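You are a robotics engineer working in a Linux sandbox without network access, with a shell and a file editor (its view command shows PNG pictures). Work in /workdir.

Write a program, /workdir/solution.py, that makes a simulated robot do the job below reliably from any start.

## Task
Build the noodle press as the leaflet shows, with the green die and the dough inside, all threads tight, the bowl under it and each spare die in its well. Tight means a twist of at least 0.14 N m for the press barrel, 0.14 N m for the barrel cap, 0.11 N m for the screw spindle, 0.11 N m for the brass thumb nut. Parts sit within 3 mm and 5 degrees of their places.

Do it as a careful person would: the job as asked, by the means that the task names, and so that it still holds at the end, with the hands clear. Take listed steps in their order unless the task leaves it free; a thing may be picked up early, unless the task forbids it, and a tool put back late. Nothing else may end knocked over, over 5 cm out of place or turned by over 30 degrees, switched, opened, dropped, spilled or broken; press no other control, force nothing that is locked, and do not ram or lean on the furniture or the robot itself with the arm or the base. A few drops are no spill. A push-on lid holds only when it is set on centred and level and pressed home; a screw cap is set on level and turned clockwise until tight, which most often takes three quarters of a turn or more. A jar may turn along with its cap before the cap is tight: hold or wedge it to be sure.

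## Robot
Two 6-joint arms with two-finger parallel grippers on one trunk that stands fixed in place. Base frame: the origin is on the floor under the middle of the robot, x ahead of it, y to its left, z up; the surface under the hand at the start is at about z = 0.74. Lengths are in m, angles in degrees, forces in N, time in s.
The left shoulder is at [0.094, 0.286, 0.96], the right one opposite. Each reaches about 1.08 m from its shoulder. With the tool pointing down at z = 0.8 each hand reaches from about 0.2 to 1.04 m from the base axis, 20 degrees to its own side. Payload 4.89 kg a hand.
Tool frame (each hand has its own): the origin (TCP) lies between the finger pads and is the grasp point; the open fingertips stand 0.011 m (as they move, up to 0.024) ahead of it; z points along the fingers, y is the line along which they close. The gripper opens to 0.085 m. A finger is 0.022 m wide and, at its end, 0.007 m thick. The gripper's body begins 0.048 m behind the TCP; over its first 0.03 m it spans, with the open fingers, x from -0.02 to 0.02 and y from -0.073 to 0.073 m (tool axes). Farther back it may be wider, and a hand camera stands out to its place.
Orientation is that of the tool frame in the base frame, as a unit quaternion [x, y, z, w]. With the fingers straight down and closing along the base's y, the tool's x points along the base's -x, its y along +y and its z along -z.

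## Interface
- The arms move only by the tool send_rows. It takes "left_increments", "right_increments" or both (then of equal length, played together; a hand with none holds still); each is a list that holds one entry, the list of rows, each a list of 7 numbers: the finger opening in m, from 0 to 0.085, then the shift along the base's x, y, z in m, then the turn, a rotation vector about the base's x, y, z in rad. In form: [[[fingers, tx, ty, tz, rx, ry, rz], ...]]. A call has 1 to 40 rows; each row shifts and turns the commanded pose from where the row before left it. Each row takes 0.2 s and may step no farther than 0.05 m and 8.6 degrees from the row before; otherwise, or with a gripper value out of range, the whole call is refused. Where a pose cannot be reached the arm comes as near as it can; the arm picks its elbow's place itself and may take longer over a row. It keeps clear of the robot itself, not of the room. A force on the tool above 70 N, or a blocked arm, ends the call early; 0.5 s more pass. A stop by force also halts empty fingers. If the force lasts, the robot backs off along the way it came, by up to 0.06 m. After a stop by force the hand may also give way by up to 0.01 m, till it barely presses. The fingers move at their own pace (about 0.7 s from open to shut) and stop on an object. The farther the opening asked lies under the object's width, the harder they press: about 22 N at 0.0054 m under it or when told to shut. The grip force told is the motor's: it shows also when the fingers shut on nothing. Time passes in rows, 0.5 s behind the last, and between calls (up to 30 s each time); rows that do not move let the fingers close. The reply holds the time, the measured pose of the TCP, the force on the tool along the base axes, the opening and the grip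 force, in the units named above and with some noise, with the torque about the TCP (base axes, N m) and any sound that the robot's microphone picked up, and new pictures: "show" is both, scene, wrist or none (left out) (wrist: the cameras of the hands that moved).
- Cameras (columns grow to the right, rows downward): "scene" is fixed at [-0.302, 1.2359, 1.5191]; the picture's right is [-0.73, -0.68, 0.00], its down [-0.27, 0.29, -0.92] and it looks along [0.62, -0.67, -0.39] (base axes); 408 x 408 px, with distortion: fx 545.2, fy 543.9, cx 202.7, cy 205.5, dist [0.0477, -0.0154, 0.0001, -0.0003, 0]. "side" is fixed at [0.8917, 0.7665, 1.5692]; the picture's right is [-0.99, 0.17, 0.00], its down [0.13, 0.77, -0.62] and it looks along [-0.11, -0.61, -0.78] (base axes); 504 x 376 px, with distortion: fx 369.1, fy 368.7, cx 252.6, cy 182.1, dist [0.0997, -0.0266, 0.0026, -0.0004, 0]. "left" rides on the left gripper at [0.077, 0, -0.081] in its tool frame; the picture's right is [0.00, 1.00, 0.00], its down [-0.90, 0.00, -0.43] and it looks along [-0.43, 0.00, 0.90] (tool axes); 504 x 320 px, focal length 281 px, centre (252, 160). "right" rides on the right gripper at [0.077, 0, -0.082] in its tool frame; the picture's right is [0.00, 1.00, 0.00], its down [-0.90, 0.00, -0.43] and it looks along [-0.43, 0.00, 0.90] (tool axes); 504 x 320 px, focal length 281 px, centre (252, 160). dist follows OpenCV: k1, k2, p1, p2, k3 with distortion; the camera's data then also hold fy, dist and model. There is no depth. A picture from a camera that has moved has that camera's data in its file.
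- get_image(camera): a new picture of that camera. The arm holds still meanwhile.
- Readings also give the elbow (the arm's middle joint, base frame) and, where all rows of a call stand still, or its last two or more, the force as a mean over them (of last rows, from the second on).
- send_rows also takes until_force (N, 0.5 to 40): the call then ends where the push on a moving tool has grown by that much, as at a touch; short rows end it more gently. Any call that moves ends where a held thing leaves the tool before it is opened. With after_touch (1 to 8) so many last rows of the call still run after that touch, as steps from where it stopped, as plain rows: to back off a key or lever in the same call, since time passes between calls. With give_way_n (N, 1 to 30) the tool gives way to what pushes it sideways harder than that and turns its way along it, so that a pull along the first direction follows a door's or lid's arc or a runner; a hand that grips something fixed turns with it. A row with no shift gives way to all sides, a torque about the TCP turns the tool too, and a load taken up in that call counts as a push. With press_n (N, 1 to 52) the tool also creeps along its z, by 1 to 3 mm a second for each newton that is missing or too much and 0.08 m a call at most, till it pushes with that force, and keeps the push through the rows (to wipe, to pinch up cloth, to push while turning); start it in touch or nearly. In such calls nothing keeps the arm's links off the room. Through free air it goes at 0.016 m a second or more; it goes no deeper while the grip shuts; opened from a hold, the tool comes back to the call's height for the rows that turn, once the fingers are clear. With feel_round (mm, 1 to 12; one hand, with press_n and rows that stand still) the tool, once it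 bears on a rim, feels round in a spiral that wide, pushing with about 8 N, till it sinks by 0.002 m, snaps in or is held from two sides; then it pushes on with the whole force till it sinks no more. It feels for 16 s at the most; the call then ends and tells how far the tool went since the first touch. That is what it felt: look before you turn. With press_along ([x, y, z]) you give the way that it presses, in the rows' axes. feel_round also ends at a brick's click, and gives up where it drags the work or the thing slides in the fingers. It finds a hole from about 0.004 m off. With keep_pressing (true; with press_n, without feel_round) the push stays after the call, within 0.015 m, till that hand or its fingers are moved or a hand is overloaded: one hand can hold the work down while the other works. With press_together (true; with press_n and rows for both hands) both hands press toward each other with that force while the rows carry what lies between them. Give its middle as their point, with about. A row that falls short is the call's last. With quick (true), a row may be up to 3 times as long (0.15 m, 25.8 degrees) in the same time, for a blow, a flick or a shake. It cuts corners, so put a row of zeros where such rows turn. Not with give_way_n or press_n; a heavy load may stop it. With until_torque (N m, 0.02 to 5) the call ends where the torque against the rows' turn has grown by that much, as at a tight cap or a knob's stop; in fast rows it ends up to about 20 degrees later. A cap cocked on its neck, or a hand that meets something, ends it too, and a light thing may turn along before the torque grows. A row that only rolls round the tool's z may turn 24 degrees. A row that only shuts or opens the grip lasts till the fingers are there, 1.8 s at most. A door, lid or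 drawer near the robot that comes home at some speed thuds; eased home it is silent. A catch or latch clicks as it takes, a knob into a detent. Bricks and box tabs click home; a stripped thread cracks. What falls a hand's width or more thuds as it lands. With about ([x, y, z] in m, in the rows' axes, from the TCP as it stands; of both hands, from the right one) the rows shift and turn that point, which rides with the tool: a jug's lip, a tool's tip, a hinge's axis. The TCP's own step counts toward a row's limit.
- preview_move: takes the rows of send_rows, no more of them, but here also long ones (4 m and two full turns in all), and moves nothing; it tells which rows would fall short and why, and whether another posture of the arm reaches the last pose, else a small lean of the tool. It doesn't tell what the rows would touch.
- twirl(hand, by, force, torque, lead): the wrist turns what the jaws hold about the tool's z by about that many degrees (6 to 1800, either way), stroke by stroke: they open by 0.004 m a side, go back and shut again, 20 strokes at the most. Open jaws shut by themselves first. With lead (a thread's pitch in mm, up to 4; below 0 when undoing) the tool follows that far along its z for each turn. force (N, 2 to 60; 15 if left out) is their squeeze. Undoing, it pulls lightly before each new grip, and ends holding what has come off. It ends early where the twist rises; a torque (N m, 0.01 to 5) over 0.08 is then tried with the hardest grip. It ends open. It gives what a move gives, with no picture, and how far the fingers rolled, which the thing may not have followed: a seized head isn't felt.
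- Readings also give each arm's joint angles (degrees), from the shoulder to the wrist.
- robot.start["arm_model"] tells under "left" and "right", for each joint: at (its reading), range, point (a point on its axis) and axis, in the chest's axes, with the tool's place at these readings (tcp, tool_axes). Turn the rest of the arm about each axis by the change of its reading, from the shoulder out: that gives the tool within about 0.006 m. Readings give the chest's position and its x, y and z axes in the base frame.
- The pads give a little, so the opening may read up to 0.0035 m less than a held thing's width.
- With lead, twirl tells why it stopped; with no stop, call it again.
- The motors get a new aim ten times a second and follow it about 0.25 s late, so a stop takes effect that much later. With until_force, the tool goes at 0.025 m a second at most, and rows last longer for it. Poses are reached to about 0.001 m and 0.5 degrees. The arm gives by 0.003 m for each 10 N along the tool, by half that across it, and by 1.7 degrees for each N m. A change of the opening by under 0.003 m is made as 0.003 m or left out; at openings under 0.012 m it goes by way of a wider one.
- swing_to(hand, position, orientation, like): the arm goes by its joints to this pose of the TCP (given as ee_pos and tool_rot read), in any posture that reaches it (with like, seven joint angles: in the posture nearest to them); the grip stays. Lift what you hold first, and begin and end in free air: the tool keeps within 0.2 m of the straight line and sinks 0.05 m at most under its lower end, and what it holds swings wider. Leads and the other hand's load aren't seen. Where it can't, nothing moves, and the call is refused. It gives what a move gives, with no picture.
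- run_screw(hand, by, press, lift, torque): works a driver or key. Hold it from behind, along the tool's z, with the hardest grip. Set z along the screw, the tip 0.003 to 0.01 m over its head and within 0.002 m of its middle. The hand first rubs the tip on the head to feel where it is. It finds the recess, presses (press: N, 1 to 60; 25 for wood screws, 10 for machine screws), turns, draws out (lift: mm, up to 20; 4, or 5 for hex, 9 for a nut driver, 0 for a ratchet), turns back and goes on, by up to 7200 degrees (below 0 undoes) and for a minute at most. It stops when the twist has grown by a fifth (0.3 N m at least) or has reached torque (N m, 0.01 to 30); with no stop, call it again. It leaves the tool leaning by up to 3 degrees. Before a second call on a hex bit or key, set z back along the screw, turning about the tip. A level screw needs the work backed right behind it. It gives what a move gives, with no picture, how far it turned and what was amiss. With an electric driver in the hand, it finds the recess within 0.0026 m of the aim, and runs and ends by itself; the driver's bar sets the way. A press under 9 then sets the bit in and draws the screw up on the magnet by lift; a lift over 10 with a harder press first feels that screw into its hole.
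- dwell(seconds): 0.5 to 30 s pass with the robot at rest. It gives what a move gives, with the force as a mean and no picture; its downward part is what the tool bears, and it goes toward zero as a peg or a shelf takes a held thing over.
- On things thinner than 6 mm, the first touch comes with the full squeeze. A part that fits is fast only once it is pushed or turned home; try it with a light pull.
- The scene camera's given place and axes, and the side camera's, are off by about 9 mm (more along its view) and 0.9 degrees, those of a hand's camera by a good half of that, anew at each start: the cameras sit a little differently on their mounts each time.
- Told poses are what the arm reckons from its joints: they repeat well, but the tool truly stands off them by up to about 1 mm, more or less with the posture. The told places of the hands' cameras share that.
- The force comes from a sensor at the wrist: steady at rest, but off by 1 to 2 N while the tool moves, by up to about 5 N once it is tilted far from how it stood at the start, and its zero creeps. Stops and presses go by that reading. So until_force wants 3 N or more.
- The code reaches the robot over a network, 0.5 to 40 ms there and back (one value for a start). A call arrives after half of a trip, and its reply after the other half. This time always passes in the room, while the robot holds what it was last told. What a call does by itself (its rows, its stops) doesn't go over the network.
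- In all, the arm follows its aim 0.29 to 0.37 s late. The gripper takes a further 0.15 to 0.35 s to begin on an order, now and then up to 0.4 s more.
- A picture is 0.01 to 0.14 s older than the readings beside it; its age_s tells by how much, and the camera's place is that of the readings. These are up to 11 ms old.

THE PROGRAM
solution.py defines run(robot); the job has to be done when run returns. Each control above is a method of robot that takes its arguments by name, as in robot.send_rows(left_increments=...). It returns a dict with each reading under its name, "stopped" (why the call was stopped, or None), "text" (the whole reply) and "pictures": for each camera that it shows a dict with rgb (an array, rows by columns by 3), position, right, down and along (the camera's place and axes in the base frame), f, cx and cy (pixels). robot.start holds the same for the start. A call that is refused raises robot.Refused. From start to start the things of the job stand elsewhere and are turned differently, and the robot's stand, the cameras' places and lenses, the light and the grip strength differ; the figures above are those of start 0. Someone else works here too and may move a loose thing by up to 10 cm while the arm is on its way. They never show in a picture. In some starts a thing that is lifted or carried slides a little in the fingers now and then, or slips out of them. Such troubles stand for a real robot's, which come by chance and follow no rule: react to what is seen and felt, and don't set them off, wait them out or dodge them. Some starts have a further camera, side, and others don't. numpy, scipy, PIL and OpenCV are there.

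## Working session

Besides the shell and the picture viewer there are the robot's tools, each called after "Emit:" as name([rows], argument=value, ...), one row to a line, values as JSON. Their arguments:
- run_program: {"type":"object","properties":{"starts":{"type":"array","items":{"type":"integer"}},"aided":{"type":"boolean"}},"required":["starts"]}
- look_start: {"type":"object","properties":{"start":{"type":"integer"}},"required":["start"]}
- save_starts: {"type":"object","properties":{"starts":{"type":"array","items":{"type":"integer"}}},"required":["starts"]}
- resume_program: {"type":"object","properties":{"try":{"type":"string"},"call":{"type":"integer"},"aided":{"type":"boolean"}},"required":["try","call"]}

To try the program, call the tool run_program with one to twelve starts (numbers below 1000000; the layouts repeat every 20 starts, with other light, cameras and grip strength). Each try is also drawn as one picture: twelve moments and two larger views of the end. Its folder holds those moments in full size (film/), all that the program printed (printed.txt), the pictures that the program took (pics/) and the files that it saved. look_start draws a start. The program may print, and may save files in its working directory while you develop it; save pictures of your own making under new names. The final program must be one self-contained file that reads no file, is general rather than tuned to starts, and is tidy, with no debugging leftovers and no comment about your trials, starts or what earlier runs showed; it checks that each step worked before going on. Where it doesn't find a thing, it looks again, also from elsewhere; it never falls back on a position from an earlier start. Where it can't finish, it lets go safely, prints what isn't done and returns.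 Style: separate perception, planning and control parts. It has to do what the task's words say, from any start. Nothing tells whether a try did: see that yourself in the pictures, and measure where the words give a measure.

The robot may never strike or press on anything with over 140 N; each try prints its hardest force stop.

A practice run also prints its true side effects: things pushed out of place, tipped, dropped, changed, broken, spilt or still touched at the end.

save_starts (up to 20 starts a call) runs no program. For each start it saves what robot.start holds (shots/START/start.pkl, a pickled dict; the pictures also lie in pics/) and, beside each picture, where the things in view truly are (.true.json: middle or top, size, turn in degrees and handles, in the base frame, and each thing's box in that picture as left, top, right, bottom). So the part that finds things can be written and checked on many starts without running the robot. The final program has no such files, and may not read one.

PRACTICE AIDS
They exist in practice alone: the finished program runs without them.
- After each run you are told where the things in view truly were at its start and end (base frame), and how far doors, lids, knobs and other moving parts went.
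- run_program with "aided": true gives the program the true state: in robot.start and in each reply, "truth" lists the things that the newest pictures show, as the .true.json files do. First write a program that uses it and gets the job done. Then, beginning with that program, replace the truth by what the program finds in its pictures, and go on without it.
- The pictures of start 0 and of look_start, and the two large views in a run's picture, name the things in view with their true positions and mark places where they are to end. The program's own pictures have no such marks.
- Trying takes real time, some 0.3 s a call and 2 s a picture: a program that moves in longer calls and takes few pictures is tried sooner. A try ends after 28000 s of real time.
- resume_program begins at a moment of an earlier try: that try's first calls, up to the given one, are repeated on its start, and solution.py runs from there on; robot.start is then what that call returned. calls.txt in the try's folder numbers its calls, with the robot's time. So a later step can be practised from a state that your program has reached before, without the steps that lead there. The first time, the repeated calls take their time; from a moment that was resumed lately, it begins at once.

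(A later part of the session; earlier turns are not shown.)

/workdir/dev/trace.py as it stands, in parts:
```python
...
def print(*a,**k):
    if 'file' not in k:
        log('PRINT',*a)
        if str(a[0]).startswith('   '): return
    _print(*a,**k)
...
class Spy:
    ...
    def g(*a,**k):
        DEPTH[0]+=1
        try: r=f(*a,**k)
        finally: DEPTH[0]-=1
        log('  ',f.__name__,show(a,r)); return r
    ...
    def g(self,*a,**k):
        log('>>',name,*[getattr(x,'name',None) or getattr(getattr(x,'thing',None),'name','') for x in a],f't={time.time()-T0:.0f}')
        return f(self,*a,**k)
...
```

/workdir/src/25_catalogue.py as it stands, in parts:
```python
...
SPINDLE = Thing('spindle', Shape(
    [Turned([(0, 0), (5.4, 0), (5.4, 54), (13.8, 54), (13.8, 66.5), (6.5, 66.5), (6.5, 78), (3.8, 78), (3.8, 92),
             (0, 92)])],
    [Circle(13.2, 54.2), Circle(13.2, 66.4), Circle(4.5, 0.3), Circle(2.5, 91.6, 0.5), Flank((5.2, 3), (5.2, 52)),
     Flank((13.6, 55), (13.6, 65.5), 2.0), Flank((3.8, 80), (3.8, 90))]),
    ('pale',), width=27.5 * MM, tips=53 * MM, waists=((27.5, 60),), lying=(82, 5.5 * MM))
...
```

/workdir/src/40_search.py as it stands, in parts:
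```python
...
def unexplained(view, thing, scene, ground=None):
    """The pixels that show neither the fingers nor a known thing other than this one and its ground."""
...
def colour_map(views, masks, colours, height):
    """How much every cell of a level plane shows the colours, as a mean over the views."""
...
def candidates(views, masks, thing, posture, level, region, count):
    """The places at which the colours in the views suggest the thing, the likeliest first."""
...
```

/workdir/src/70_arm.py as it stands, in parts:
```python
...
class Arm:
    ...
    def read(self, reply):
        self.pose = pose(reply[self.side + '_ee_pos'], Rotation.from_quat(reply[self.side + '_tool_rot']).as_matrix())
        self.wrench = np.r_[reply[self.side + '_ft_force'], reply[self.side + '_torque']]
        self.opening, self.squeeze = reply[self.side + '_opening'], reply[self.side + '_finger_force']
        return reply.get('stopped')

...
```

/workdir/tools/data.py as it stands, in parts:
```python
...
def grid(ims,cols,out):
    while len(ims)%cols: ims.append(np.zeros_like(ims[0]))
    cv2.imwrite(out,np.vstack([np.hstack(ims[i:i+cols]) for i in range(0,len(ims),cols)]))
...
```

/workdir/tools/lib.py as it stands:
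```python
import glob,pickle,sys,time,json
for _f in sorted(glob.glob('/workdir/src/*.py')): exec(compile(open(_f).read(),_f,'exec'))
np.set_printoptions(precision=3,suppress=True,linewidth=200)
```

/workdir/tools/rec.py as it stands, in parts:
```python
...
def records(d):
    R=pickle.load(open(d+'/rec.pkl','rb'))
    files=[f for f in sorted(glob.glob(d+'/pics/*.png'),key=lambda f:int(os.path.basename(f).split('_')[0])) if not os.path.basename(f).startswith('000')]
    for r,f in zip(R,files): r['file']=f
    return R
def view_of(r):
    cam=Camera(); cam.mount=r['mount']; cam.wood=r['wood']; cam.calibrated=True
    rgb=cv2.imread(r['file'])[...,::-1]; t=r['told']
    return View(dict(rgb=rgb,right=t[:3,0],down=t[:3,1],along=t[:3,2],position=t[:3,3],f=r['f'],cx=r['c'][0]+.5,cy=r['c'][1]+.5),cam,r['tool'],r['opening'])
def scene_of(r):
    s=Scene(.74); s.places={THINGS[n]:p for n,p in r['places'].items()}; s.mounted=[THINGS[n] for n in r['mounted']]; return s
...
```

```bash
cd /workdir && cat src/85_fitting.py src/90_job.py dev/trace.py dev/restore.py tools/rec.py tools/brief.py
```

```text
# ----------------------------------------------------------------------------
# Control: the ways in which a part goes home
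# ----------------------------------------------------------------------------
class Fitter(Carrier):
    TORQUE = 0.26           # with room to spare over the twist that counts as tight

    def __init__(self, arms, scene, planner, lookout):
        super().__init__(arms, scene, planner, lookout)
        self.tight = set()

    def foot(self):
        """The height of the load's foot over the table, in millimetres."""
        arm = self.arms.out
        return ((arm.pose @ arm.load.in_hand)[2, 3] - self.scene.table) / MM

    def lower_to(self, height, force=3.0):
        """Lowers the load until its foot is at that height or touches. Returns whether it touched."""
        arm = self.arms.out
        return arm.feel_toward(raised(arm.aim, (height - self.foot()) * MM), force)

    def set(self, step):
        """Sets a die into its recess."""
        self.fetch(step)
        if self.lower_to(step.home - 4) and self.foot() > step.home + 1.6:
            self.arms.out.feel_round(6, 4)
        if abs(self.foot() - step.home) > 2.6:
            raise Mishap(f'the {step.thing.name} does not go in')
        self.let_go(step.place(self.scene))

    def feed(self, step):
        """Lowers a part into the barrel as far as the fingers allow, sees that it is in, and lets it go."""
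        self.fetch(step)
        arm, aimed_at = self.arms.out, step.place(self.scene)
        if self.lower_to(step.touch) and not step.thing.squash:
            arm.feel_round(5, 3)
            self.lower_to(step.touch)
        self.lookout.look(arm, STAND)
        if (self.foot() > step.touch + 7 or STAND in self.scene.lost
                or level_distance(aimed_at, step.place(self.scene)) > 4 * MM):
            raise Mishap(f'the {step.thing.name} does not go in')
        self.let_go(step.place(self.scene))

    def key(self, step):
        """Lowers the wheel on to the square and turns it clockwise. It sinks as the corners come into line."""
        self.fetch(step)
        arm = self.arms.out
        self.lower_to(step.home - 3)
        if self.foot() > step.touch + 8:
            arm.feel_round(4, 3)
            self.lower_to(step.home - 3)
        for force in (4, 7, 7):
            arm.press(force)
        heights = [self.foot()]
        for _ in range(KEY_TURN // 5):
            sunk, stalled = max(step.touch, *heights) - self.foot(), self.foot() > min(heights[-2:]) - 0.2
            if sunk > 2.6 or (sunk > 1.2 and stalled) or abs(arm.felt[5]) > 0.12:
                if self.push_home(step):
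                    wheel = arm.pose @ arm.load.in_hand
                    return self.let_go(pose(step.place(self.scene)[:3, 3], turn('z', bearing(wheel[:3, 0]))))
                if abs(arm.felt[5]) > 0.12:
                    break
            heights.append(self.foot())
            arm.press(4, -5)
        raise Mishap('the wheel does not go on to its square')

    def push_home(self, step):
        """Pushes firmly and yields to the twist that the corners give. Returns whether the load is down."""
        arm = self.arms.out
        for force in (6, 9, 12, 12, 12, 12):
            if self.foot() > step.home + 2.5:
                arm.press(force, 2.5 * np.sign(arm.felt[5]) * (abs(arm.felt[5]) > 0.03))
        return self.foot() <= step.home + 2.5

    def screw(self, step):
        """Sets a part on its thread and turns it until it is tight."""
        self.tight.discard(step.thing)
        self.fetch(step)
        arm = self.arms.out
        self.lower_to(step.touch - 4)
        if self.foot() > step.touch + 2.2:
            arm.feel_round(5, 3)
        if abs(self.foot() - step.touch) > 3.5:
            raise Mishap(f'the {step.thing.name} does not sit on its thread')
        needed, turned, stopped = (step.touch - step.home) / step.pitch * 360, 0.0, ''
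        arm.load, arm.grip = None, None
        self.scene.put(step.thing, step.place(self.scene))
        while 'twist' not in stopped and turned < needed + 700:
            rolled, stopped = arm.twirl(np.clip(needed + 300 - turned, 360, 1800), step.pitch, torque=self.TORQUE)
            turned += max(rolled, 60)
        if 'twist' in stopped and turned > 0.7 * needed:
            self.tight.add(step.thing)
        self.draw_back()

    def slide(self, step):
        """Brings the bowl in under the bridge, sets it down and pushes it against the pins."""
        if not step.is_near_home(self.scene):
            _, before, under, down = self.fetch(step)
            arm = self.arms.out
            if arm.feel_toward(before, 4.0, 4 * MM):
                raise Mishap('the bowl met something before the stand')
            if arm.feel_toward(under, 4.0, 4 * MM):
                arm.glide(before)
                raise Mishap('the bowl met something under the bridge')
            arm.feel_toward(raised(down, -3 * MM))
            self.let_go(pose([*(arm.pose @ arm.load.in_hand)[:2, 3], step.place(self.scene)[2, 3]]))
        push = self.planner.bowl_push([arm.space for arm in self.arms.in_turn()])
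        if push is None:
            raise Mishap('there is no room to push the bowl home')
        arm, tools = self.arms.use(push[0]), push[1]
        arm.jaws = PUSH_OPENING
        arm.travel(raised(tools[0], 0.03))
        if arm.feel_toward(tools[0], 5.0, 4 * MM):
            raise Mishap('the fingers met something behind the bowl')
        arm.probe(tools, 6.0)
        self.scene.put(BOWL, step.place(self.scene))
        reached = int(np.argmin([separation(tool, arm.aim) for tool in tools]))
        arm.follow(tools[max(reached - 6, 0):reached][::-1] or tools[:1])
        self.draw_back()


# ----------------------------------------------------------------------------
# The job: every step is done, checked, and tried anew if it went wrong
# ----------------------------------------------------------------------------
class Job:
    TABLE = 0.74
    ATTEMPTS = 8

    def __init__(self, robot):
        self.scene = Scene(self.TABLE)
        self.arms = Arms(robot, self.scene)
        self.lookout = Lookout(self.arms, self.scene)
        planner = Planner(self.scene, [arm.space for arm in self.arms.both])
        self.fitter = Fitter(self.arms, self.scene, planner, self.lookout)

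    def build(self):
        """Follows the leaflet, then checks once more the parts that nothing holds in their places."""
        self.insist(self.lookout.begin)
        for step in STEPS:
            self.insist(self.do, step)
        for step in STEPS:
            if step.thing in (*SPARE_DIES, BOWL):
                self.scene.mounted.remove(step.thing)
                self.insist(self.do, step)

    def insist(self, action, *arguments):
        for _ in range(self.ATTEMPTS):
            try:
                self.fitter.free_hands()
                return action(*arguments)
            except Mishap as mishap:
                print(f'Trouble: {mishap}')
                with contextlib.suppress(Mishap):
                    self.fitter.recover()
        raise Mishap('the trouble persists')

    def do(self, step):
        """Fits a part, unless it is in its place already."""
        self.lookout.find_lost(step.thing)
        if not (step.is_near_home(self.scene) and self.is_done(step)):
            self.fitter.draw_stand_near()
            getattr(self.fitter, step.fitting)(step)
            if not self.is_done(step):
                raise Mishap(f'the {step.thing.name} is not fast in its place')
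        self.scene.mounted.append(step.thing)

    def is_done(self, step):
        return self.lookout.sees_home(step) and (not step.pitch or step.thing in self.fitter.tight)

    def finish(self):
        """Leaves both hands empty and clear of the press."""
        for action in (self.fitter.free_hands, self.fitter.lay_down, lambda: self.arms.park(self.arms.out)):
            with contextlib.suppress(Mishap):
                action()


def run(robot):
    job = Job(robot)
    try:
        job.build()
    except Mishap as mishap:
        print(f'Giving up: {mishap}')
    job.finish()
    undone = [step.thing.name for step in STEPS if step.thing not in job.scene.mounted]
    print('Not done: ' + ', '.join(undone) if undone else 'The noodle press is built.')
# ---- dev tracing (aided runs): logs to log.txt, pickles views ----
import pickle, time, traceback, functools
LOG=open('log.txt','w'); TRUTH={}; REC=[]; T0=time.time(); CALLS=[0]
NAMES={'noodle press stand':STAND,'enamel bowl':BOWL,'green noodle die':GREEN_DIE,'white noodle die':WHITE_DIE,'orange noodle die':ORANGE_DIE,'blue noodle die':BLUE_DIE,'rice dough':DOUGH,'brass piston':PISTON,'red hand wheel':WHEEL,'press barrel':BARREL,'barrel cap':CAP,'screw spindle':SPINDLE,'brass thumb nut':NUT,'green saucer':SAUCER,'spindle holder':HOLDER,'leaflet':LEAFLET}
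np.set_printoptions(precision=1,suppress=True,linewidth=200)
def log(*a): print(f'[{CALLS[0]}]',*a,file=LOG,flush=True)
_print=print
def print(*a,**k):
    if 'file' not in k:
        log('PRINT',*a)
        if str(a[0]).startswith('   '): return
    _print(*a,**k)
def terr(thing,place):
    t=TRUTH.get(thing)
    if t is None or thing is LEAFLET: return ''
    e=(apply(place,[0,0,thing.height/2])-t['centre'])*1e3
    return f"err{e} tilt {angle_between(place[:3,2],UP):.0f}/{t['tilt']}"
class Spy:
    def __init__(s,r): s.r=r; s.start=r.start; s.Refused=r.Refused
    def __getattr__(s,n):
        def f(**k):
            CALLS[0]+=1; r=getattr(s.r,n)(**k)
            if n=='get_image':
                TRUTH.clear(); TRUTH.update({NAMES[t['name']]:t for t in r.get('truth',[])}); log('pic',k['camera'])
            else:
                side='left' if 'left_increments' in k or k.get('hand')=='left' else 'right'
                o={a:b for a,b in k.items() if 'incre' not in a}
                extra=[l[:160] for l in r['text'].split('\n') if l and not l.startswith(('left','right','chest','clock','truth','stopped'))]
                log(n,side,o,len(k.get(side+'_increments',[[]])[0]),np.array(r[side+'_ee_pos'])*1e3-[0,0,740],'F',np.array(r[side+'_ft_force']),*(['T',r[side+'_torque'][2]] if 'press_n' in k else []),'open',round(r[side+'_opening']*1e3,1),r[side+'_finger_force'],(r['stopped'] or '')[:150],*extra)
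            return r
        return f
_locate=locate; DEPTH=[0]
def locate(views,thing,guess,scene,leeway):
    s=_locate(views,thing,guess,scene,leeway)
    if not DEPTH[0]: log(f'   locate {thing.name} sup {s.support:.2f} seen {s.seen:.2f} moved {(thing.middle(s.place)-thing.middle(guess))*1e3} {np.degrees(np.linalg.norm(rotation_between(guess,s.place))):.1f}°',terr(thing,s.place))
    return s
def quiet(f,show):
    def g(*a,**k):
        DEPTH[0]+=1
        try: r=f(*a,**k)
        finally: DEPTH[0]-=1
        log('  ',f.__name__,show(a,r)); return r
    return g
search=quiet(search,lambda a,r:f'{a[1].name} score {r[1]:.2f} '+(f'{r[0][:3,3]*1e3} {terr(a[1],r[0])}' if r[0] is not None else ''))
calibrate=quiet(calibrate,lambda a,r:f'{np.array(r[1])*100} {a[0].mount[:3,3]*1e3}')
find_leaflet=quiet(find_leaflet,lambda a,r:f'{r[1]:.2f}')
_slide=Imprint.slide
def slide(self,view):
    r=_slide(self,view); log('   imprint',r,f'L0 {self.pattern@self.sample(view,0):.2f}'); return r
Imprint.slide=slide
def traced(cls,name):
    f=getattr(cls,name)
    def g(self,*a,**k):
        log('>>',name,*[getattr(x,'name',None) or getattr(getattr(x,'thing',None),'name','') for x in a],f't={time.time()-T0:.0f}')
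        return f(self,*a,**k)
    setattr(cls,name,g)
for n in('take','hover_over','put_down','let_go','recover','make_room'): traced(Carrier,n)
traced(Job,'do'); traced(Lookout,'find'); traced(Lookout,'sees_home')
_follow=Arm.follow
def follow(self,poses,within=2*MM):
    c=CALLS[0]; _follow(self,poses,within); e=(self.pose-poses[-1])[:3,3]*1e3
    log('   miss',e,f'{np.degrees(np.linalg.norm(rotation_between(self.pose,poses[-1]))):.1f}° n{CALLS[0]-c}')
Arm.follow=follow
_picture=Arm.picture
def picture(arm):
    v=_picture(arm); sc=arm.space.scene
    REC.append(dict(call=CALLS[0],side=arm.side,told=v.told,f=v.focal,c=v.centre,tool=v.tool,opening=v.opening,mount=arm.camera.mount,wood=arm.camera.wood,places={t.name:p for t,p in sc.places.items()},mounted=[t.name for t in sc.mounted],load=arm.load and (arm.load.thing.name,arm.load.in_hand),truth={t.name:d for t,d in TRUTH.items()},top=sc.top if len(REC)==30 else None,calibrated=arm.camera.calibrated))
    return v
Arm.picture=picture
_run=run
def run(robot):
    try: _run(Spy(robot))
    except Exception: log(traceback.format_exc()); _print(traceback.format_exc()[-700:])
    pickle.dump(REC,open('rec.pkl','wb')); _print('calls',CALLS[0],'s',round(time.time()-T0))

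# dev: rebuild a Job from a record of an earlier try (for resume_program)
def restored(robot,folder,call):
    st=dict(pickle.load(open('/workdir/shots/10/start.pkl','rb'))); st.update(robot.start); st['arm_model']=pickle.load(open('/workdir/shots/10/start.pkl','rb'))['arm_model']; robot.start=st
    R=[r for r in pickle.load(open(f'/workdir/runs/{folder}/rec.pkl','rb'))]; T={t.name:t for t in NAMES.values()}
    job=Job(robot); past=[r for r in R if r['call']<=call]; r=past[-1]; nxt=next((q for q in R if q['call']>call),r)
    for arm in job.arms.both:
        q=[q for q in R if q['side']==arm.side][-1]; arm.camera.mount,arm.camera.wood,arm.camera.calibrated=q['mount'],q['wood'],True
        if arm.side==r['side']: job.arms.out=arm
    job.scene.places={T[n]:p for n,p in nxt['places'].items()}; job.scene.mounted=[T[n] for n in nxt['mounted']]
    job.scene.top=next((q['top'] for q in R if q['top'] is not None),np.ones(MAP_SIZE[::-1],np.uint8)); CALLS[0]=call
    return job
def run(robot):
    try: experiment(Spy(robot))
    except Exception: log(traceback.format_exc()); _print(traceback.format_exc()[-700:])
    pickle.dump(REC,open('rec.pkl','wb')); _print('calls',CALLS[0],'s',round(time.time()-T0))
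exec(open('/workdir/tools/data.py').read())
import os
THINGS={t.name:t for t in NAMES.values()}
def records(d):
    R=pickle.load(open(d+'/rec.pkl','rb'))
    files=[f for f in sorted(glob.glob(d+'/pics/*.png'),key=lambda f:int(os.path.basename(f).split('_')[0])) if not os.path.basename(f).startswith('000')]
    for r,f in zip(R,files): r['file']=f
    return R
def view_of(r):
    cam=Camera(); cam.mount=r['mount']; cam.wood=r['wood']; cam.calibrated=True
    rgb=cv2.imread(r['file'])[...,::-1]; t=r['told']
    return View(dict(rgb=rgb,right=t[:3,0],down=t[:3,1],along=t[:3,2],position=t[:3,3],f=r['f'],cx=r['c'][0]+.5,cy=r['c'][1]+.5),cam,r['tool'],r['opening'])
def scene_of(r):
    s=Scene(.74); s.places={THINGS[n]:p for n,p in r['places'].items()}; s.mounted=[THINGS[n] for n in r['mounted']]; return s
def draw(r,items=(),box=None,scale=2,view=None,label=''):
    v=view or view_of(r); im=cv2.resize(cv2.imread(r['file']),None,fx=scale,fy=scale,interpolation=cv2.INTER_CUBIC); s=scene_of(r)
    for thing,place,col in items:
        o=Outline(v,thing,place,s)
        for p in v.project(apply(place,o.points)): cv2.circle(im,tuple(np.round((p+.5)*scale-.5).astype(int).tolist()),1,col,-1)
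    if box: im=im[box[1]*scale:box[3]*scale,box[0]*scale:box[2]*scale].copy()
    cv2.putText(im,f"{r['call']} {label}",(4,14),0,.5,(0,0,255),1)
    return im
def at(R,call): return next(r for r in R if r['call']==call)
import sys,re
# usage: brief.py log [from_call] [to_call]
f=sys.argv[1]; a=int(sys.argv[2]) if len(sys.argv)>2 else 0; b=int(sys.argv[3]) if len(sys.argv)>3 else 9999
cur=''
for l in open(f):
    m=re.match(r'\[(\d+)\]',l)
    n=int(m.group(1)) if m else a
    if '>> do ' in l: cur=l.split('>> do ')[1].split(' t=')[0]
    if not a<=n<=b: continue
    l=l.rstrip().replace('send_rows ','').replace('the force on the tool changed by as much as was asked','TOUCH').replace('until_force','uf').replace('(right hand)','').replace('(left hand)','')
    l=re.sub(r'; the commanded pose.*','',l); l=re.sub(r'\s+',' ',l)
    if 'locate' in l and cur not in l and 'stand' not in l and 'holder' not in l: continue
    if ' pic ' in l or ' miss ' in l: continue
    print(l[:190])
```

```bash
cd /workdir && grep -n "search\|PRINT" runs/028_start140/log.txt | head -60; cat tools/data.py | head -60
```

```text
43:[28]    search stand score 0.69 [795.2  79.8 746.2] err[-0.8  4.8  6.2] tilt 0/0
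92:[57]    search bowl score 0.63 [630.1 299.4 740.3] err[ 1.1 -0.6  0.3] tilt 0/0
93:[57]    search wheel score 0.75 [ 611.2 -263.3  740.3] err[ 1.2 -0.3  0.3] tilt 0/0
94:[57]    search saucer score 0.80 [821.6 399.5 740.2] err[ 1.6 -0.5  0.2] tilt 0/0
95:[57]    search barrel score 0.52 [1018.1  181.5  772.4] err[ 0.1 -0.9 -0.1] tilt 97/97
96:[57]    search cap score 0.74 [757.2 518.3 739.8] err[ 1.2 -0.7 -0.2] tilt 0/0
97:[57]    search green die score 0.68 [ 876.  -243.6  740.2] err[0.  0.4 0.2] tilt 0/0
98:[57]    search orange die score 0.81 [ 795.  -317.9  740.1] err[1.  0.1 0.1] tilt 0/0
99:[57]    search blue die score 0.80 [585.4 -95.1 740.1] err[ 1.4 -0.1  0.1] tilt 0/0
100:[57]    search white die score 0.81 [ 888.6 -165.8  740.1] err[0.6 0.2 0.1] tilt 0/0
101:[57]    search dough score 0.73 [893.9 262.5 740.2] err[ 1.9 -0.5  0.2] tilt 0/0
102:[57]    search spindle score 0.10 [548.2 751.2 745.5] err[-235.6 1161.5   -0.1] tilt 82/82
103:[57]    search piston score 0.50 [955.  394.3 740.1] err[ 1.  -0.7  0.1] tilt 0/0
104:[57]    search thumb nut score 0.57 [595.1  74.6 740.1] err[ 1.1 -0.4  0.1] tilt 0/0
105:[57]    search spindle holder score 0.72 [ 685.9 -140.   740.4] err[ 0.9 -0.   0.4] tilt 0/0
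146:[82]    search spindle score 0.10 [655.2 718.9 740. ] err[-173.8 1134.9   34. ] tilt 0/82
147:[82]    search spindle score 0.02 [797.1  97.1 760.1] err[-31.9 513.1  54.1] tilt 0/82
186:[107]    search spindle score 0.13 [529.4 751.6 745.5] err[-254.5 1161.4   -0.1] tilt 82/82
187:[107]    search spindle score 0.00 
610:[327]    search spindle score 0.10 [655.  718.1 740. ] err[-174.  1134.1   34. ] tilt 0/82
611:[327]    search spindle score 0.00 
650:[352]    search spindle score 0.15 [530.1 751.4 745.6] err[-253.8 1161.4   -0. ] tilt 82/82
651:[352]    search spindle score 0.00 
652:[352] PRINT Trouble: the spindle is nowhere to be seen
694:[377]    search spindle score 0.10 [547.2 751.4 745.4] err[-236.6 1161.6   -0.2] tilt 82/82
695:[377]    search spindle score 0.00 
734:[402]    search spindle score 0.14 [528.7 751.6 745.5] err[-255.1 1161.4   -0.1] tilt 82/82
735:[402]    search spindle score 0.00 
736:[402] PRINT Trouble: the spindle is nowhere to be seen
778:[427]    search spindle score 0.10 [654.6 718.8 740. ] err[-174.4 1134.8   34. ] tilt 0/82
779:[427]    search spindle score 0.00 
818:[452]    search spindle score 0.12 [615.6 751.6 745.5] err[-258.6 1161.3   -0.1] tilt 82/82
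819:[452]    search spindle score 0.00 
820:[452] PRINT Trouble: the spindle is nowhere to be seen
862:[477]    search spindle score 0.09 [655.  718.7 740. ] err[-174.  1134.7   34. ] tilt 0/82
863:[477]    search spindle score 0.00 
902:[502]    search spindle score 0.14 [528.7 751.9 745.5] err[-255.2 1161.8   -0.1] tilt 82/82
903:[502]    search spindle score 0.00 
904:[502] PRINT Trouble: the spindle is nowhere to be seen
946:[527]    search spindle score 0.10 [655. 719. 740.] err[-174. 1135.   34.] tilt 0/82
947:[527]    search spindle score 0.00 
986:[552]    search spindle score 0.14 [528.4 751.7 745.5] err[-255.5 1161.7   -0.1] tilt 82/82
987:[552]    search spindle score 0.00 
988:[552] PRINT Trouble: the spindle is nowhere to be seen
1030:[577]    search spindle score 0.09 [654.9 718.3 740. ] err[-174.1 1134.3   34. ] tilt 0/82
1031:[577]    search spindle score 0.00 
1070:[602]    search spindle score 0.14 [615.8 751.8 745.4] err[-258.3 1161.4   -0.2] tilt 82/82
1071:[602]    search spindle score 0.00 
1072:[602] PRINT Trouble: the spindle is nowhere to be seen
1114:[627]    search spindle score 0.10 [655. 719. 740.] err[-174. 1135.   34.] tilt 0/82
1115:[627]    search spindle score 0.00 
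1154:[652]    search spindle score 0.12 [616.6 751.7 745.5] err[-257.5 1161.2   -0.1] tilt 82/82
1155:[652]    search spindle score 0.00 
1156:[652] PRINT Trouble: the spindle is nowhere to be seen
1198:[677]    search spindle score 0.09 [654.6 718.9 740. ] err[-174.4 1134.9   34. ] tilt 0/82
1199:[677]    search spindle score 0.00 
1238:[702]    search spindle score 0.13 [615.2 751.5 745.4] err[-258.9 1161.4   -0.2] tilt 82/82
1239:[702]    search spindle score 0.00 
1240:[702] PRINT Trouble: the spindle is nowhere to be seen
1242:[702] PRINT Giving up: the trouble persists
exec(open('/workdir/tools/lib.py').read())
NAMES={'noodle press stand':STAND,'enamel bowl':BOWL,'green noodle die':GREEN_DIE,'white noodle die':WHITE_DIE,'orange noodle die':ORANGE_DIE,'blue noodle die':BLUE_DIE,'rice dough':DOUGH,'brass piston':PISTON,'red hand wheel':WHEEL,'press barrel':BARREL,'barrel cap':CAP,'screw spindle':SPINDLE,'brass thumb nut':NUT,'green saucer':SAUCER,'spindle holder':HOLDER,'leaflet':LEAFLET}
def load(f):
    out,truth,model=pickle.load(open(f,'rb')); cams={s:Camera() for s in('left','right')}
    V={(t,s):[View(o[2],cams[s],o[3],o[4]) for o in out if o[0]==t and o[1]==s] for t in('survey','calib','leaflet') for s in cams}
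    for s in cams: cams[s].learn_wood(V['survey',s])
    T={NAMES[t['name']]:t for t in truth}
    for o in out:
        if len(o)>5:
            for t in o[5]: T.setdefault(NAMES[t['name']],t)
    return V,cams,T
def grid(ims,cols,out):
    while len(ims)%cols: ims.append(np.zeros_like(ims[0]))
    cv2.imwrite(out,np.vstack([np.hstack(ims[i:i+cols]) for i in range(0,len(ims),cols)]))
FILES=sorted(glob.glob('/workdir/runs/016*/data.pkl'))
```

```bash
cd /workdir && grep -n "PRINT\|>> find" runs/028_start144/log.txt | head -40; grep -n "search spindle" runs/028_start14*/log.txt | awk -F: '!s[$1]++' | cut -c1-170
```

```text
153:[81] PRINT Trouble: the fingers missed the blue die
161:[84] >> find blue die t=208
216:[111] PRINT Trouble: the white die left the fingers
220:[112] >> find white die t=267
509:[253] PRINT Trouble: the cap left the fingers
513:[254] >> find cap t=685
600:[299] PRINT Trouble: the spindle left the fingers
604:[300] >> find spindle t=914
701:[358] PRINT Trouble: the spindle is nowhere to be seen
704:[358] >> find spindle t=1010
801:[416] PRINT Trouble: the spindle is nowhere to be seen
804:[416] >> find spindle t=1099
901:[474] PRINT Trouble: the spindle is nowhere to be seen
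904:[474] >> find spindle t=1194
1001:[532] PRINT Trouble: the spindle is nowhere to be seen
1004:[532] >> find spindle t=1284
1101:[590] PRINT Trouble: the spindle is nowhere to be seen
1104:[590] >> find spindle t=1385
1201:[648] PRINT Trouble: the spindle is nowhere to be seen
1204:[648] >> find spindle t=1495
1301:[706] PRINT Trouble: the spindle is nowhere to be seen
1303:[706] PRINT Giving up: the trouble persists
1306:[707] PRINT Not done: spindle, wheel, thumb nut
runs/028_start140/log.txt:102:[57]    search spindle score 0.10 [548.2 751.2 745.5] err[-235.6 1161.5   -0.1] tilt 82/82
runs/028_start141/log.txt:102:[57]    search spindle score 0.51 [376.3 -96.7 745.9] err[-1.2  0.8  0.3] tilt 82/82
runs/028_start142/log.txt:102:[57]    search spindle score 0.63 [ 675.5 -382.8  745.5] err[ 0.1  0.3 -0.1] tilt 82/82
runs/028_start143/log.txt:102:[57]    search spindle score 0.54 [ 314.  -180.5  745.6] err[ 1.1 -0.3 -0. ] tilt 82/82
runs/028_start144/log.txt:102:[57]    search spindle score 0.48 [ 808.5 -313.5  745.3] err[-1.1 -1.1 -0.3] tilt 82/82
runs/028_start145/log.txt:102:[57]    search spindle score 0.53 [ 836.6 -108.2  745.3] err[-0.7  0.7 -0.3] tilt 82/82
runs/028_start146/log.txt:102:[57]    search spindle score 0.63 [ 440.8 -186.6  746.1] err[1.  0.1 0.5] tilt 82/82
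runs/028_start147/log.txt:102:[57]    search spindle score 0.51 [ 837.3 -240.7  745.6] err[-1.4 -1.   0. ] tilt 82/82
runs/028_start148/log.txt:102:[57]    search spindle score 0.55 [ 558.9 -111.6  745.8] err[-0.6  0.1  0.2] tilt 82/82
runs/028_start149/log.txt:102:[57]    search spindle score 0.58 [612.1 -86.3 745.7] err[-0.4 -0.1  0.1] tilt 82/82
```

```bash
cd /workdir && cat tools/lib.py; cat > /tmp/a.py <<'EOF'
exec(open('/workdir/tools/rec.py').read())
R=records('/workdir/runs/028_start140')
S=R[:12]; V=[view_of(r) for r in S]
for v in V: v.camera.mount=[r for r in R if r['side']==S[V.index(v)]['side']][-1]['mount']; v.camera.wood=[r for r in R if r['side']==S[V.index(v)]['side']][-1]['wood']
sc=scene_of(R[27]); sc.top=next(r['top'] for r in R if r['top'] is not None)
masks=[unexplained(v,SPINDLE,sc) for v in V]
cm=colour_map(V,masks,('pale',),0.752)
wood=colour_map(V,[v.free for v in V],('wood',),0.74)
im=np.dstack([cm*255,wood*160,sc.top*100]).clip(0,255).astype(np.uint8)
im=np.rot90(im,1)[:, ::-1]
cv2.imwrite('/tmp/m.png',cv2.resize(im.copy(),None,fx=2,fy=2))
grid([cv2.resize(cv2.imread(r['file']),None,fx=.8,fy=.8) for r in S],3,'/tmp/g.png')
for p in candidates(V,masks,SPINDLE,'lying',.74,sc.top,12): print(p[:3,3])
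EOF
python3 /tmp/a.py
```

```text
import glob,pickle,sys,time,json
for _f in sorted(glob.glob('/workdir/src/*.py')): exec(compile(open(_f).read(),_f,'exec'))
np.set_printoptions(precision=3,suppress=True,linewidth=200)
[0.424 0.747 0.745]
[0.643 0.747 0.745]
[0.697 0.747 0.745]
[0.486 0.747 0.745]
[0.541 0.747 0.745]
[0.819 0.747 0.745]
[0.456 0.747 0.745]
[0.769 0.747 0.745]
[0.762 0.744 0.745]
[ 0.878 -0.405  0.745]
[0.796 0.744 0.745]
[0.871 0.744 0.745]
```

View /tmp/m.png

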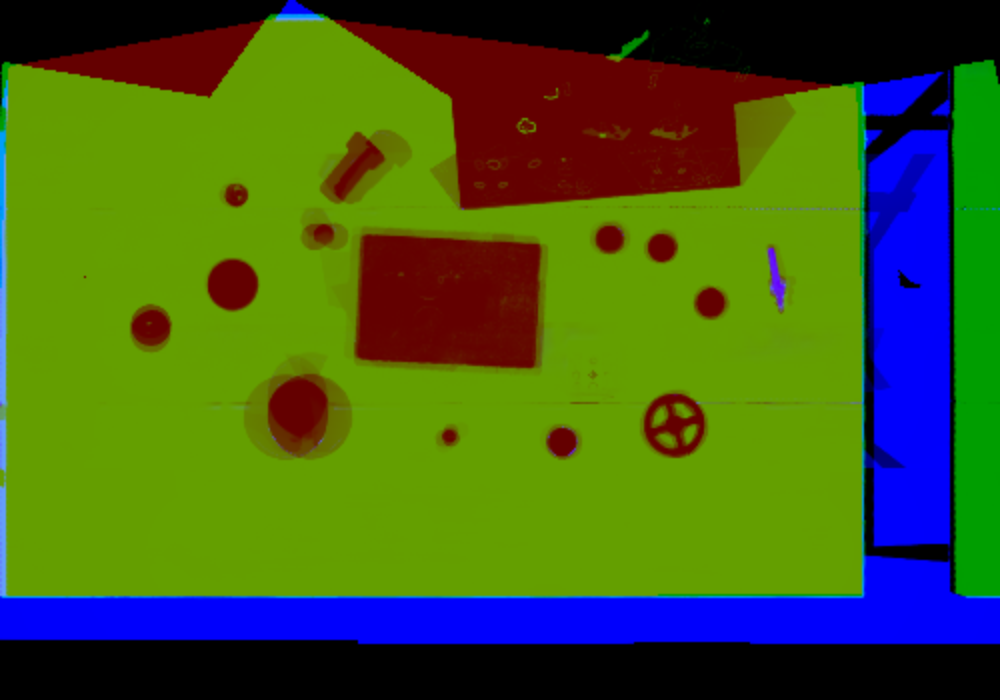

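View /tmp/g.png

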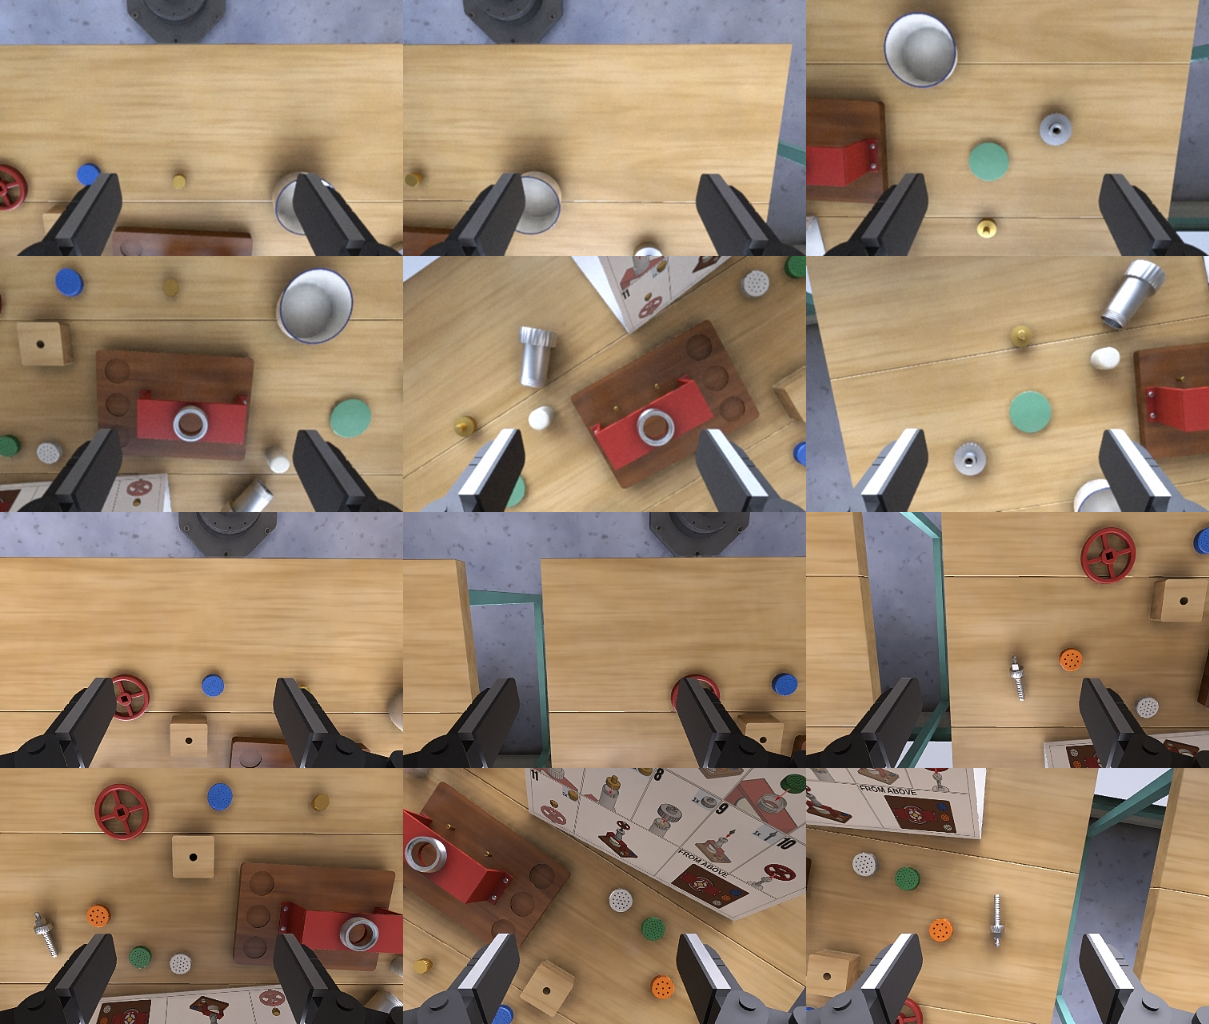

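```bash
cd /workdir && python3 tools/brief.py runs/028_start144/log.txt 283 304; echo ------; python3 tools/brief.py runs/028_start144/log.txt 76 116 | cut -c1-170
```

```text
[284] right {'uf': 7.0} 7 [ 743.3 -293.6 49.2] F [-0.1 0.8 -3. ] open 26.9 35.5
[284] >> put_down t=880
[284] >> hover_over t=880
[285] right {} 34 [ 598.5 -290. 145.2] F [ 2.6 -0.5 -1.2] open 26.9 36.0
[286] right {'uf': 8.0} 2 [ 598.7 -289.7 110.2] F [ 2.3 0. -0.8] open 26.9 35.6
[287] right {} 2 [ 598.7 -289.6 110.4] F [ 2.6 -0.2 -0.8] open 26.9 35.9
[288] locate spindle holder sup 0.86 seen 0.30 moved [ 0.8 -0.2 0. ] 0.2° err[-0.2 0.1 0.1] tilt 0/0
[288] imprint 0 L0 0.54
[289] right {} 2 [ 599.5 -289.8 111.1] F [ 2.8 -0.2 -0.9] open 26.9 36.2
[290] right {'uf': 3.0} 28 [ 599.9 -290. 77.5] F [ 2.6 -0.2 0.1] open 26.9 35.8 stopped in row 26 : TOUCH
[290] >> let_go t=898
[291] right {} 5 [ 599.9 -289.9 77.5] F [ 2.2 -0.5 0. ] open 39.3 0.1
[292] right {} 8 [ 647.3 -290.2 114.6] F [ 2.6 0. -0.5] open 39.3 0.1
[293] right {} 19 [ 585.3 -289.5 141.5] F [0.8 0.5 0. ] open 39.3 0.0
[294] locate spindle sup 0.70 seen 0.82 moved [ 0.1 0. -0. ] 0.0° err[0.2 0. 0.1] tilt 0/0
[294] >> take spindle t=904
[295] right {} 5 [ 584.9 -290.6 112.6] F [ 0.9 0.4 -0.4] open 39.3 0.1
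[296] right {'uf': 5.0} 10 [ 585.5 -289.6 82.2] F [ 0.8 0.4 -0.1] open 39.3 0.1
[297] right {} 5 [ 585.6 -289.5 82.2] F [0.7 0.5 0. ] open 27.2 36.0
[299] right {'uf': 7.0} 7 [ 585. -289.6 101.5] F [ 0.9 0.4 -0.2] open 11.2 35.5 stopped in row 7 : the held thing left the tool
[299] PRINT Trouble: the spindle left the fingers
[299] >> recover t=912
[300] right {} 5 [ 585. -289.6 101.5] F [ 1. 0.4 -0.4] open 38.4 0.1
[300] >> do spindle t=914
[300] >> find spindle t=914
[301] right {} 11 [ 619.3 -289.9 253.8] F [1.6 0. 0.1] open 38.4 0.0
[302] search spindle score 0.00
[303] right {} 2 [ 619.3 -290. 253.7] F [ 2. 0. -0.1] open 38.4 0.0
[304] search spindle score 0.00
------
[76] locate blue die sup 0.85 seen 1.00 moved [ 0.2 -0.4 -0. ] 0.0° err[-0.4 0.1 0. ] tilt 0/0
[76] >> take blue die t=194
[77] right {} 6 [521. -66.1 58. ] F [-0.1 0.1 -0.1] open 53.2 0.1
[78] right {'uf': 5.0} 10 [522.2 -65.7 27.9] F [ 0.4 -0.1 0.1] open 53.2 0.0
[79] right {} 5 [522.3 -65.7 28. ] F [ 0.4 0. -0.1] open 0.0 27.5
[81] right {} 5 [522.3 -65.7 28. ] F [ 0.4 -0.3 0.2] open 53.6 0.1
[81] PRINT Trouble: the fingers missed the blue die
[81] >> recover t=202
[82] right {'uf': 7.0} 15 [522.4 -64.9 88.5] F [ 0.3 0. -0.3] open 53.6 0.0
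[82] >> do blue die t=204
[83] right {} 10 [522.4 -65.1 88.6] F [-0.1 -0.1 0. ] open 53.6 0.1
[84] locate blue die sup 0.21 seen 1.00 moved [-3.2 -1.7 -0. ] 0.0° err[35.4 85.4 0. ] tilt 0/0
[84] >> find blue die t=208
[85] right {} 11 [552.3 -52.4 253.5] F [ 0.7 0.1 -0.1] open 53.6 0.1
[86] search blue die score 0.80 [ 482.8 -152.9 740. ] err[-0.2 0.1 0. ] tilt 0/0
[87] right {} 12 [ 483.5 -152.8 88.4] F [-0.2 -0.1 0.1] open 53.6 0.0
[88] locate blue die sup 0.83 seen 1.00 moved [ 0.3 -0.3 -0. ] 0.0° err[ 0.1 -0.2 -0. ] tilt 0/0
[88] >> take blue die t=217
[89] right {} 6 [ 482.7 -153.3 58.1] F [ 0.3 -0.3 0.2] open 53.6 0.0
[90] right {'uf': 5.0} 10 [ 483.2 -153.1 28.5] F [ 0.2 -0.2 -0.2] open 53.6 0.1
[91] right {} 5 [ 483.1 -153.1 28.7] F [ 0.1 -0.1 0.1] open 41.7 35.5
[93] right {'uf': 7.0} 7 [ 482.8 -153.2 48.7] F [ 0.1 -0.1 -0.7] open 41.7 36.0
[93] >> hover_over t=225
[94] right {} 18 [ 617.7 -180.9 90. ] F [ 0.4 0.2 -0.2] open 41.7 36.0
[95] right {'uf': 8.0} 2 [ 617.8 -180.7 62.6] F [ 0. -0.4 0. ] open 41.7 36.1
[96] right {} 2 [ 617.9 -180.7 62.8] F [ 0. -0.3 -0.2] open 41.7 36.0
[97] locate stand sup 0.67 seen 0.29 moved [0.2 0. 0. ] 0.1° err[-0.4 0.4 -0. ] tilt 0/0
[97] imprint 0 L0 0.87
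[98] right {} 2 [ 617.5 -181.4 61.7] F [ 0.2 -0.1 0.1] open 41.7 35.9
[99] right {} 2 [ 618. -180.5 62.6] F [-0.3 -0.2 -0.4] open 41.7 35.8
[100] right {'uf': 3.0} 17 [ 618.1 -180.7 44.9] F [ 0.1 -0.2 0.3] open 41.7 35.7 stopped in row 16 : TOUCH
[100] >> let_go t=243
[101] right {} 5 [ 618.1 -180.7 44.9] F [ 0.1 0. -0.1] open 53.2 0.0
[102] right {} 8 [ 617.7 -181. 104.7] F [ 0.5 -0.3 -0.4] open 53.2 0.0
[102] >> sees_home blue die t=246
[103] locate stand sup 0.75 seen 0.41 moved [-0.1 -0.3 -0. ] 0.0° err[-0.4 0.1 -0. ] tilt 0/0
[103] locate spindle holder sup 0.84 seen 0.80 moved [ 0.5 -0.3 0. ] 0.0° err[-0.5 0.1 0.1] tilt 0/0
[103] locate blue die sup 0.83 seen 0.84 moved [-0. 0.3 0. ] 0.0° err[-0.4 0. -0. ] tilt 0/0
[103] >> do white die t=247
[104] right {} 17 [ 715.9 -424.3 88.2] F [0.2 0. 0.1] open 53.2 0.0
[105] locate white die sup 0.80 seen 1.00 moved [-0.1 -0.3 0. ] 0.0° err[-1.2 -0.1 0.1] tilt 0/0
[105] >> take white die t=252
[106] right {} 5 [ 715.7 -425.3 58.4] F [-0.1 0.2 -0.3] open 53.2 0.1
[107] right {'uf': 5.0} 10 [ 715.6 -424.8 28.9] F [ 0.2 0. -0.1] open 53.2 0.0
[108] right {} 5 [ 715.6 -424.8 29. ] F [0.3 0.1 0. ] open 41.7 35.3
[110] right {'uf': 7.0} 7 [ 715.7 -424.6 48.6] F [ 0.1 -0.3 -0.7] open 41.7 35.1
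[110] >> hover_over t=261
[111] right {} 26 [ 657.3 -203.8 153.7] F [ 0.5 0.1 -0.2] open 0.0 25.8 stopped in row 16 : the held thing left the tool
[111] PRINT Trouble: the white die left the fingers
[111] >> recover t=265
[112] right {} 5 [ 657.5 -203.9 153.7] F [0.2 0.1 0. ] open 52.9 0.1
[112] >> do white die t=267
[112] >> find white die t=267
[113] right {} 9 [ 749. -432.7 253.3] F [ 1.2 -0.3 0.8] open 52.9 0.0
[114] search white die score 0.81 [ 650.6 -272.8 740. ] err[-0.4 0.2 0. ] tilt 0/180
[115] right {} 13 [ 651.2 -272.2 88.3] F [-0.1 0. 0.2] open 52.9 0.0
[116] locate spindle holder sup 0.85 seen 0.95 moved [ 0.4 -0.3 0. ] 0.3° err[-0.5 0.1 0.1] tilt 0/0
[116] locate white die sup 0.80 seen 1.00 moved [ 0.2 -0.3 -0. ] 0.0° err[-0.2 -0.2 0. ] tilt 0/180
[116] >> take white die t=275
```

```bash
cd /workdir && grep -n PRINT runs/028_start14[1235-9]/log.txt | cut -c1-160
```

```text
runs/028_start141/log.txt:567:[303] PRINT Trouble: the spindle is not fast in its place
runs/028_start141/log.txt:771:[405] PRINT The noodle press is built.
runs/028_start142/log.txt:689:[355] PRINT Trouble: the fingers missed the thumb nut
runs/028_start142/log.txt:792:[403] PRINT The noodle press is built.
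runs/028_start143/log.txt:156:[82] PRINT Trouble: the fingers missed the blue die
runs/028_start143/log.txt:543:[279] PRINT Trouble: the spindle slid in the fingers
runs/028_start143/log.txt:707:[364] PRINT The noodle press is built.
runs/028_start145/log.txt:687:[347] PRINT The noodle press is built.
runs/028_start146/log.txt:657:[342] PRINT The noodle press is built.
runs/028_start147/log.txt:236:[120] PRINT Trouble: the bowl slid in the fingers
runs/028_start147/log.txt:726:[369] PRINT The noodle press is built.
runs/028_start148/log.txt:674:[349] PRINT The noodle press is built.
runs/028_start149/log.txt:156:[82] PRINT Trouble: the blue die left the fingers
runs/028_start149/log.txt:360:[178] PRINT Trouble: the left arm has no clear way
runs/028_start149/log.txt:620:[313] PRINT Trouble: the wheel left the fingers
runs/028_start149/log.txt:642:[324] PRINT Trouble: the wheel left the fingers
runs/028_start149/log.txt:745:[374] PRINT The noodle press is built.
```

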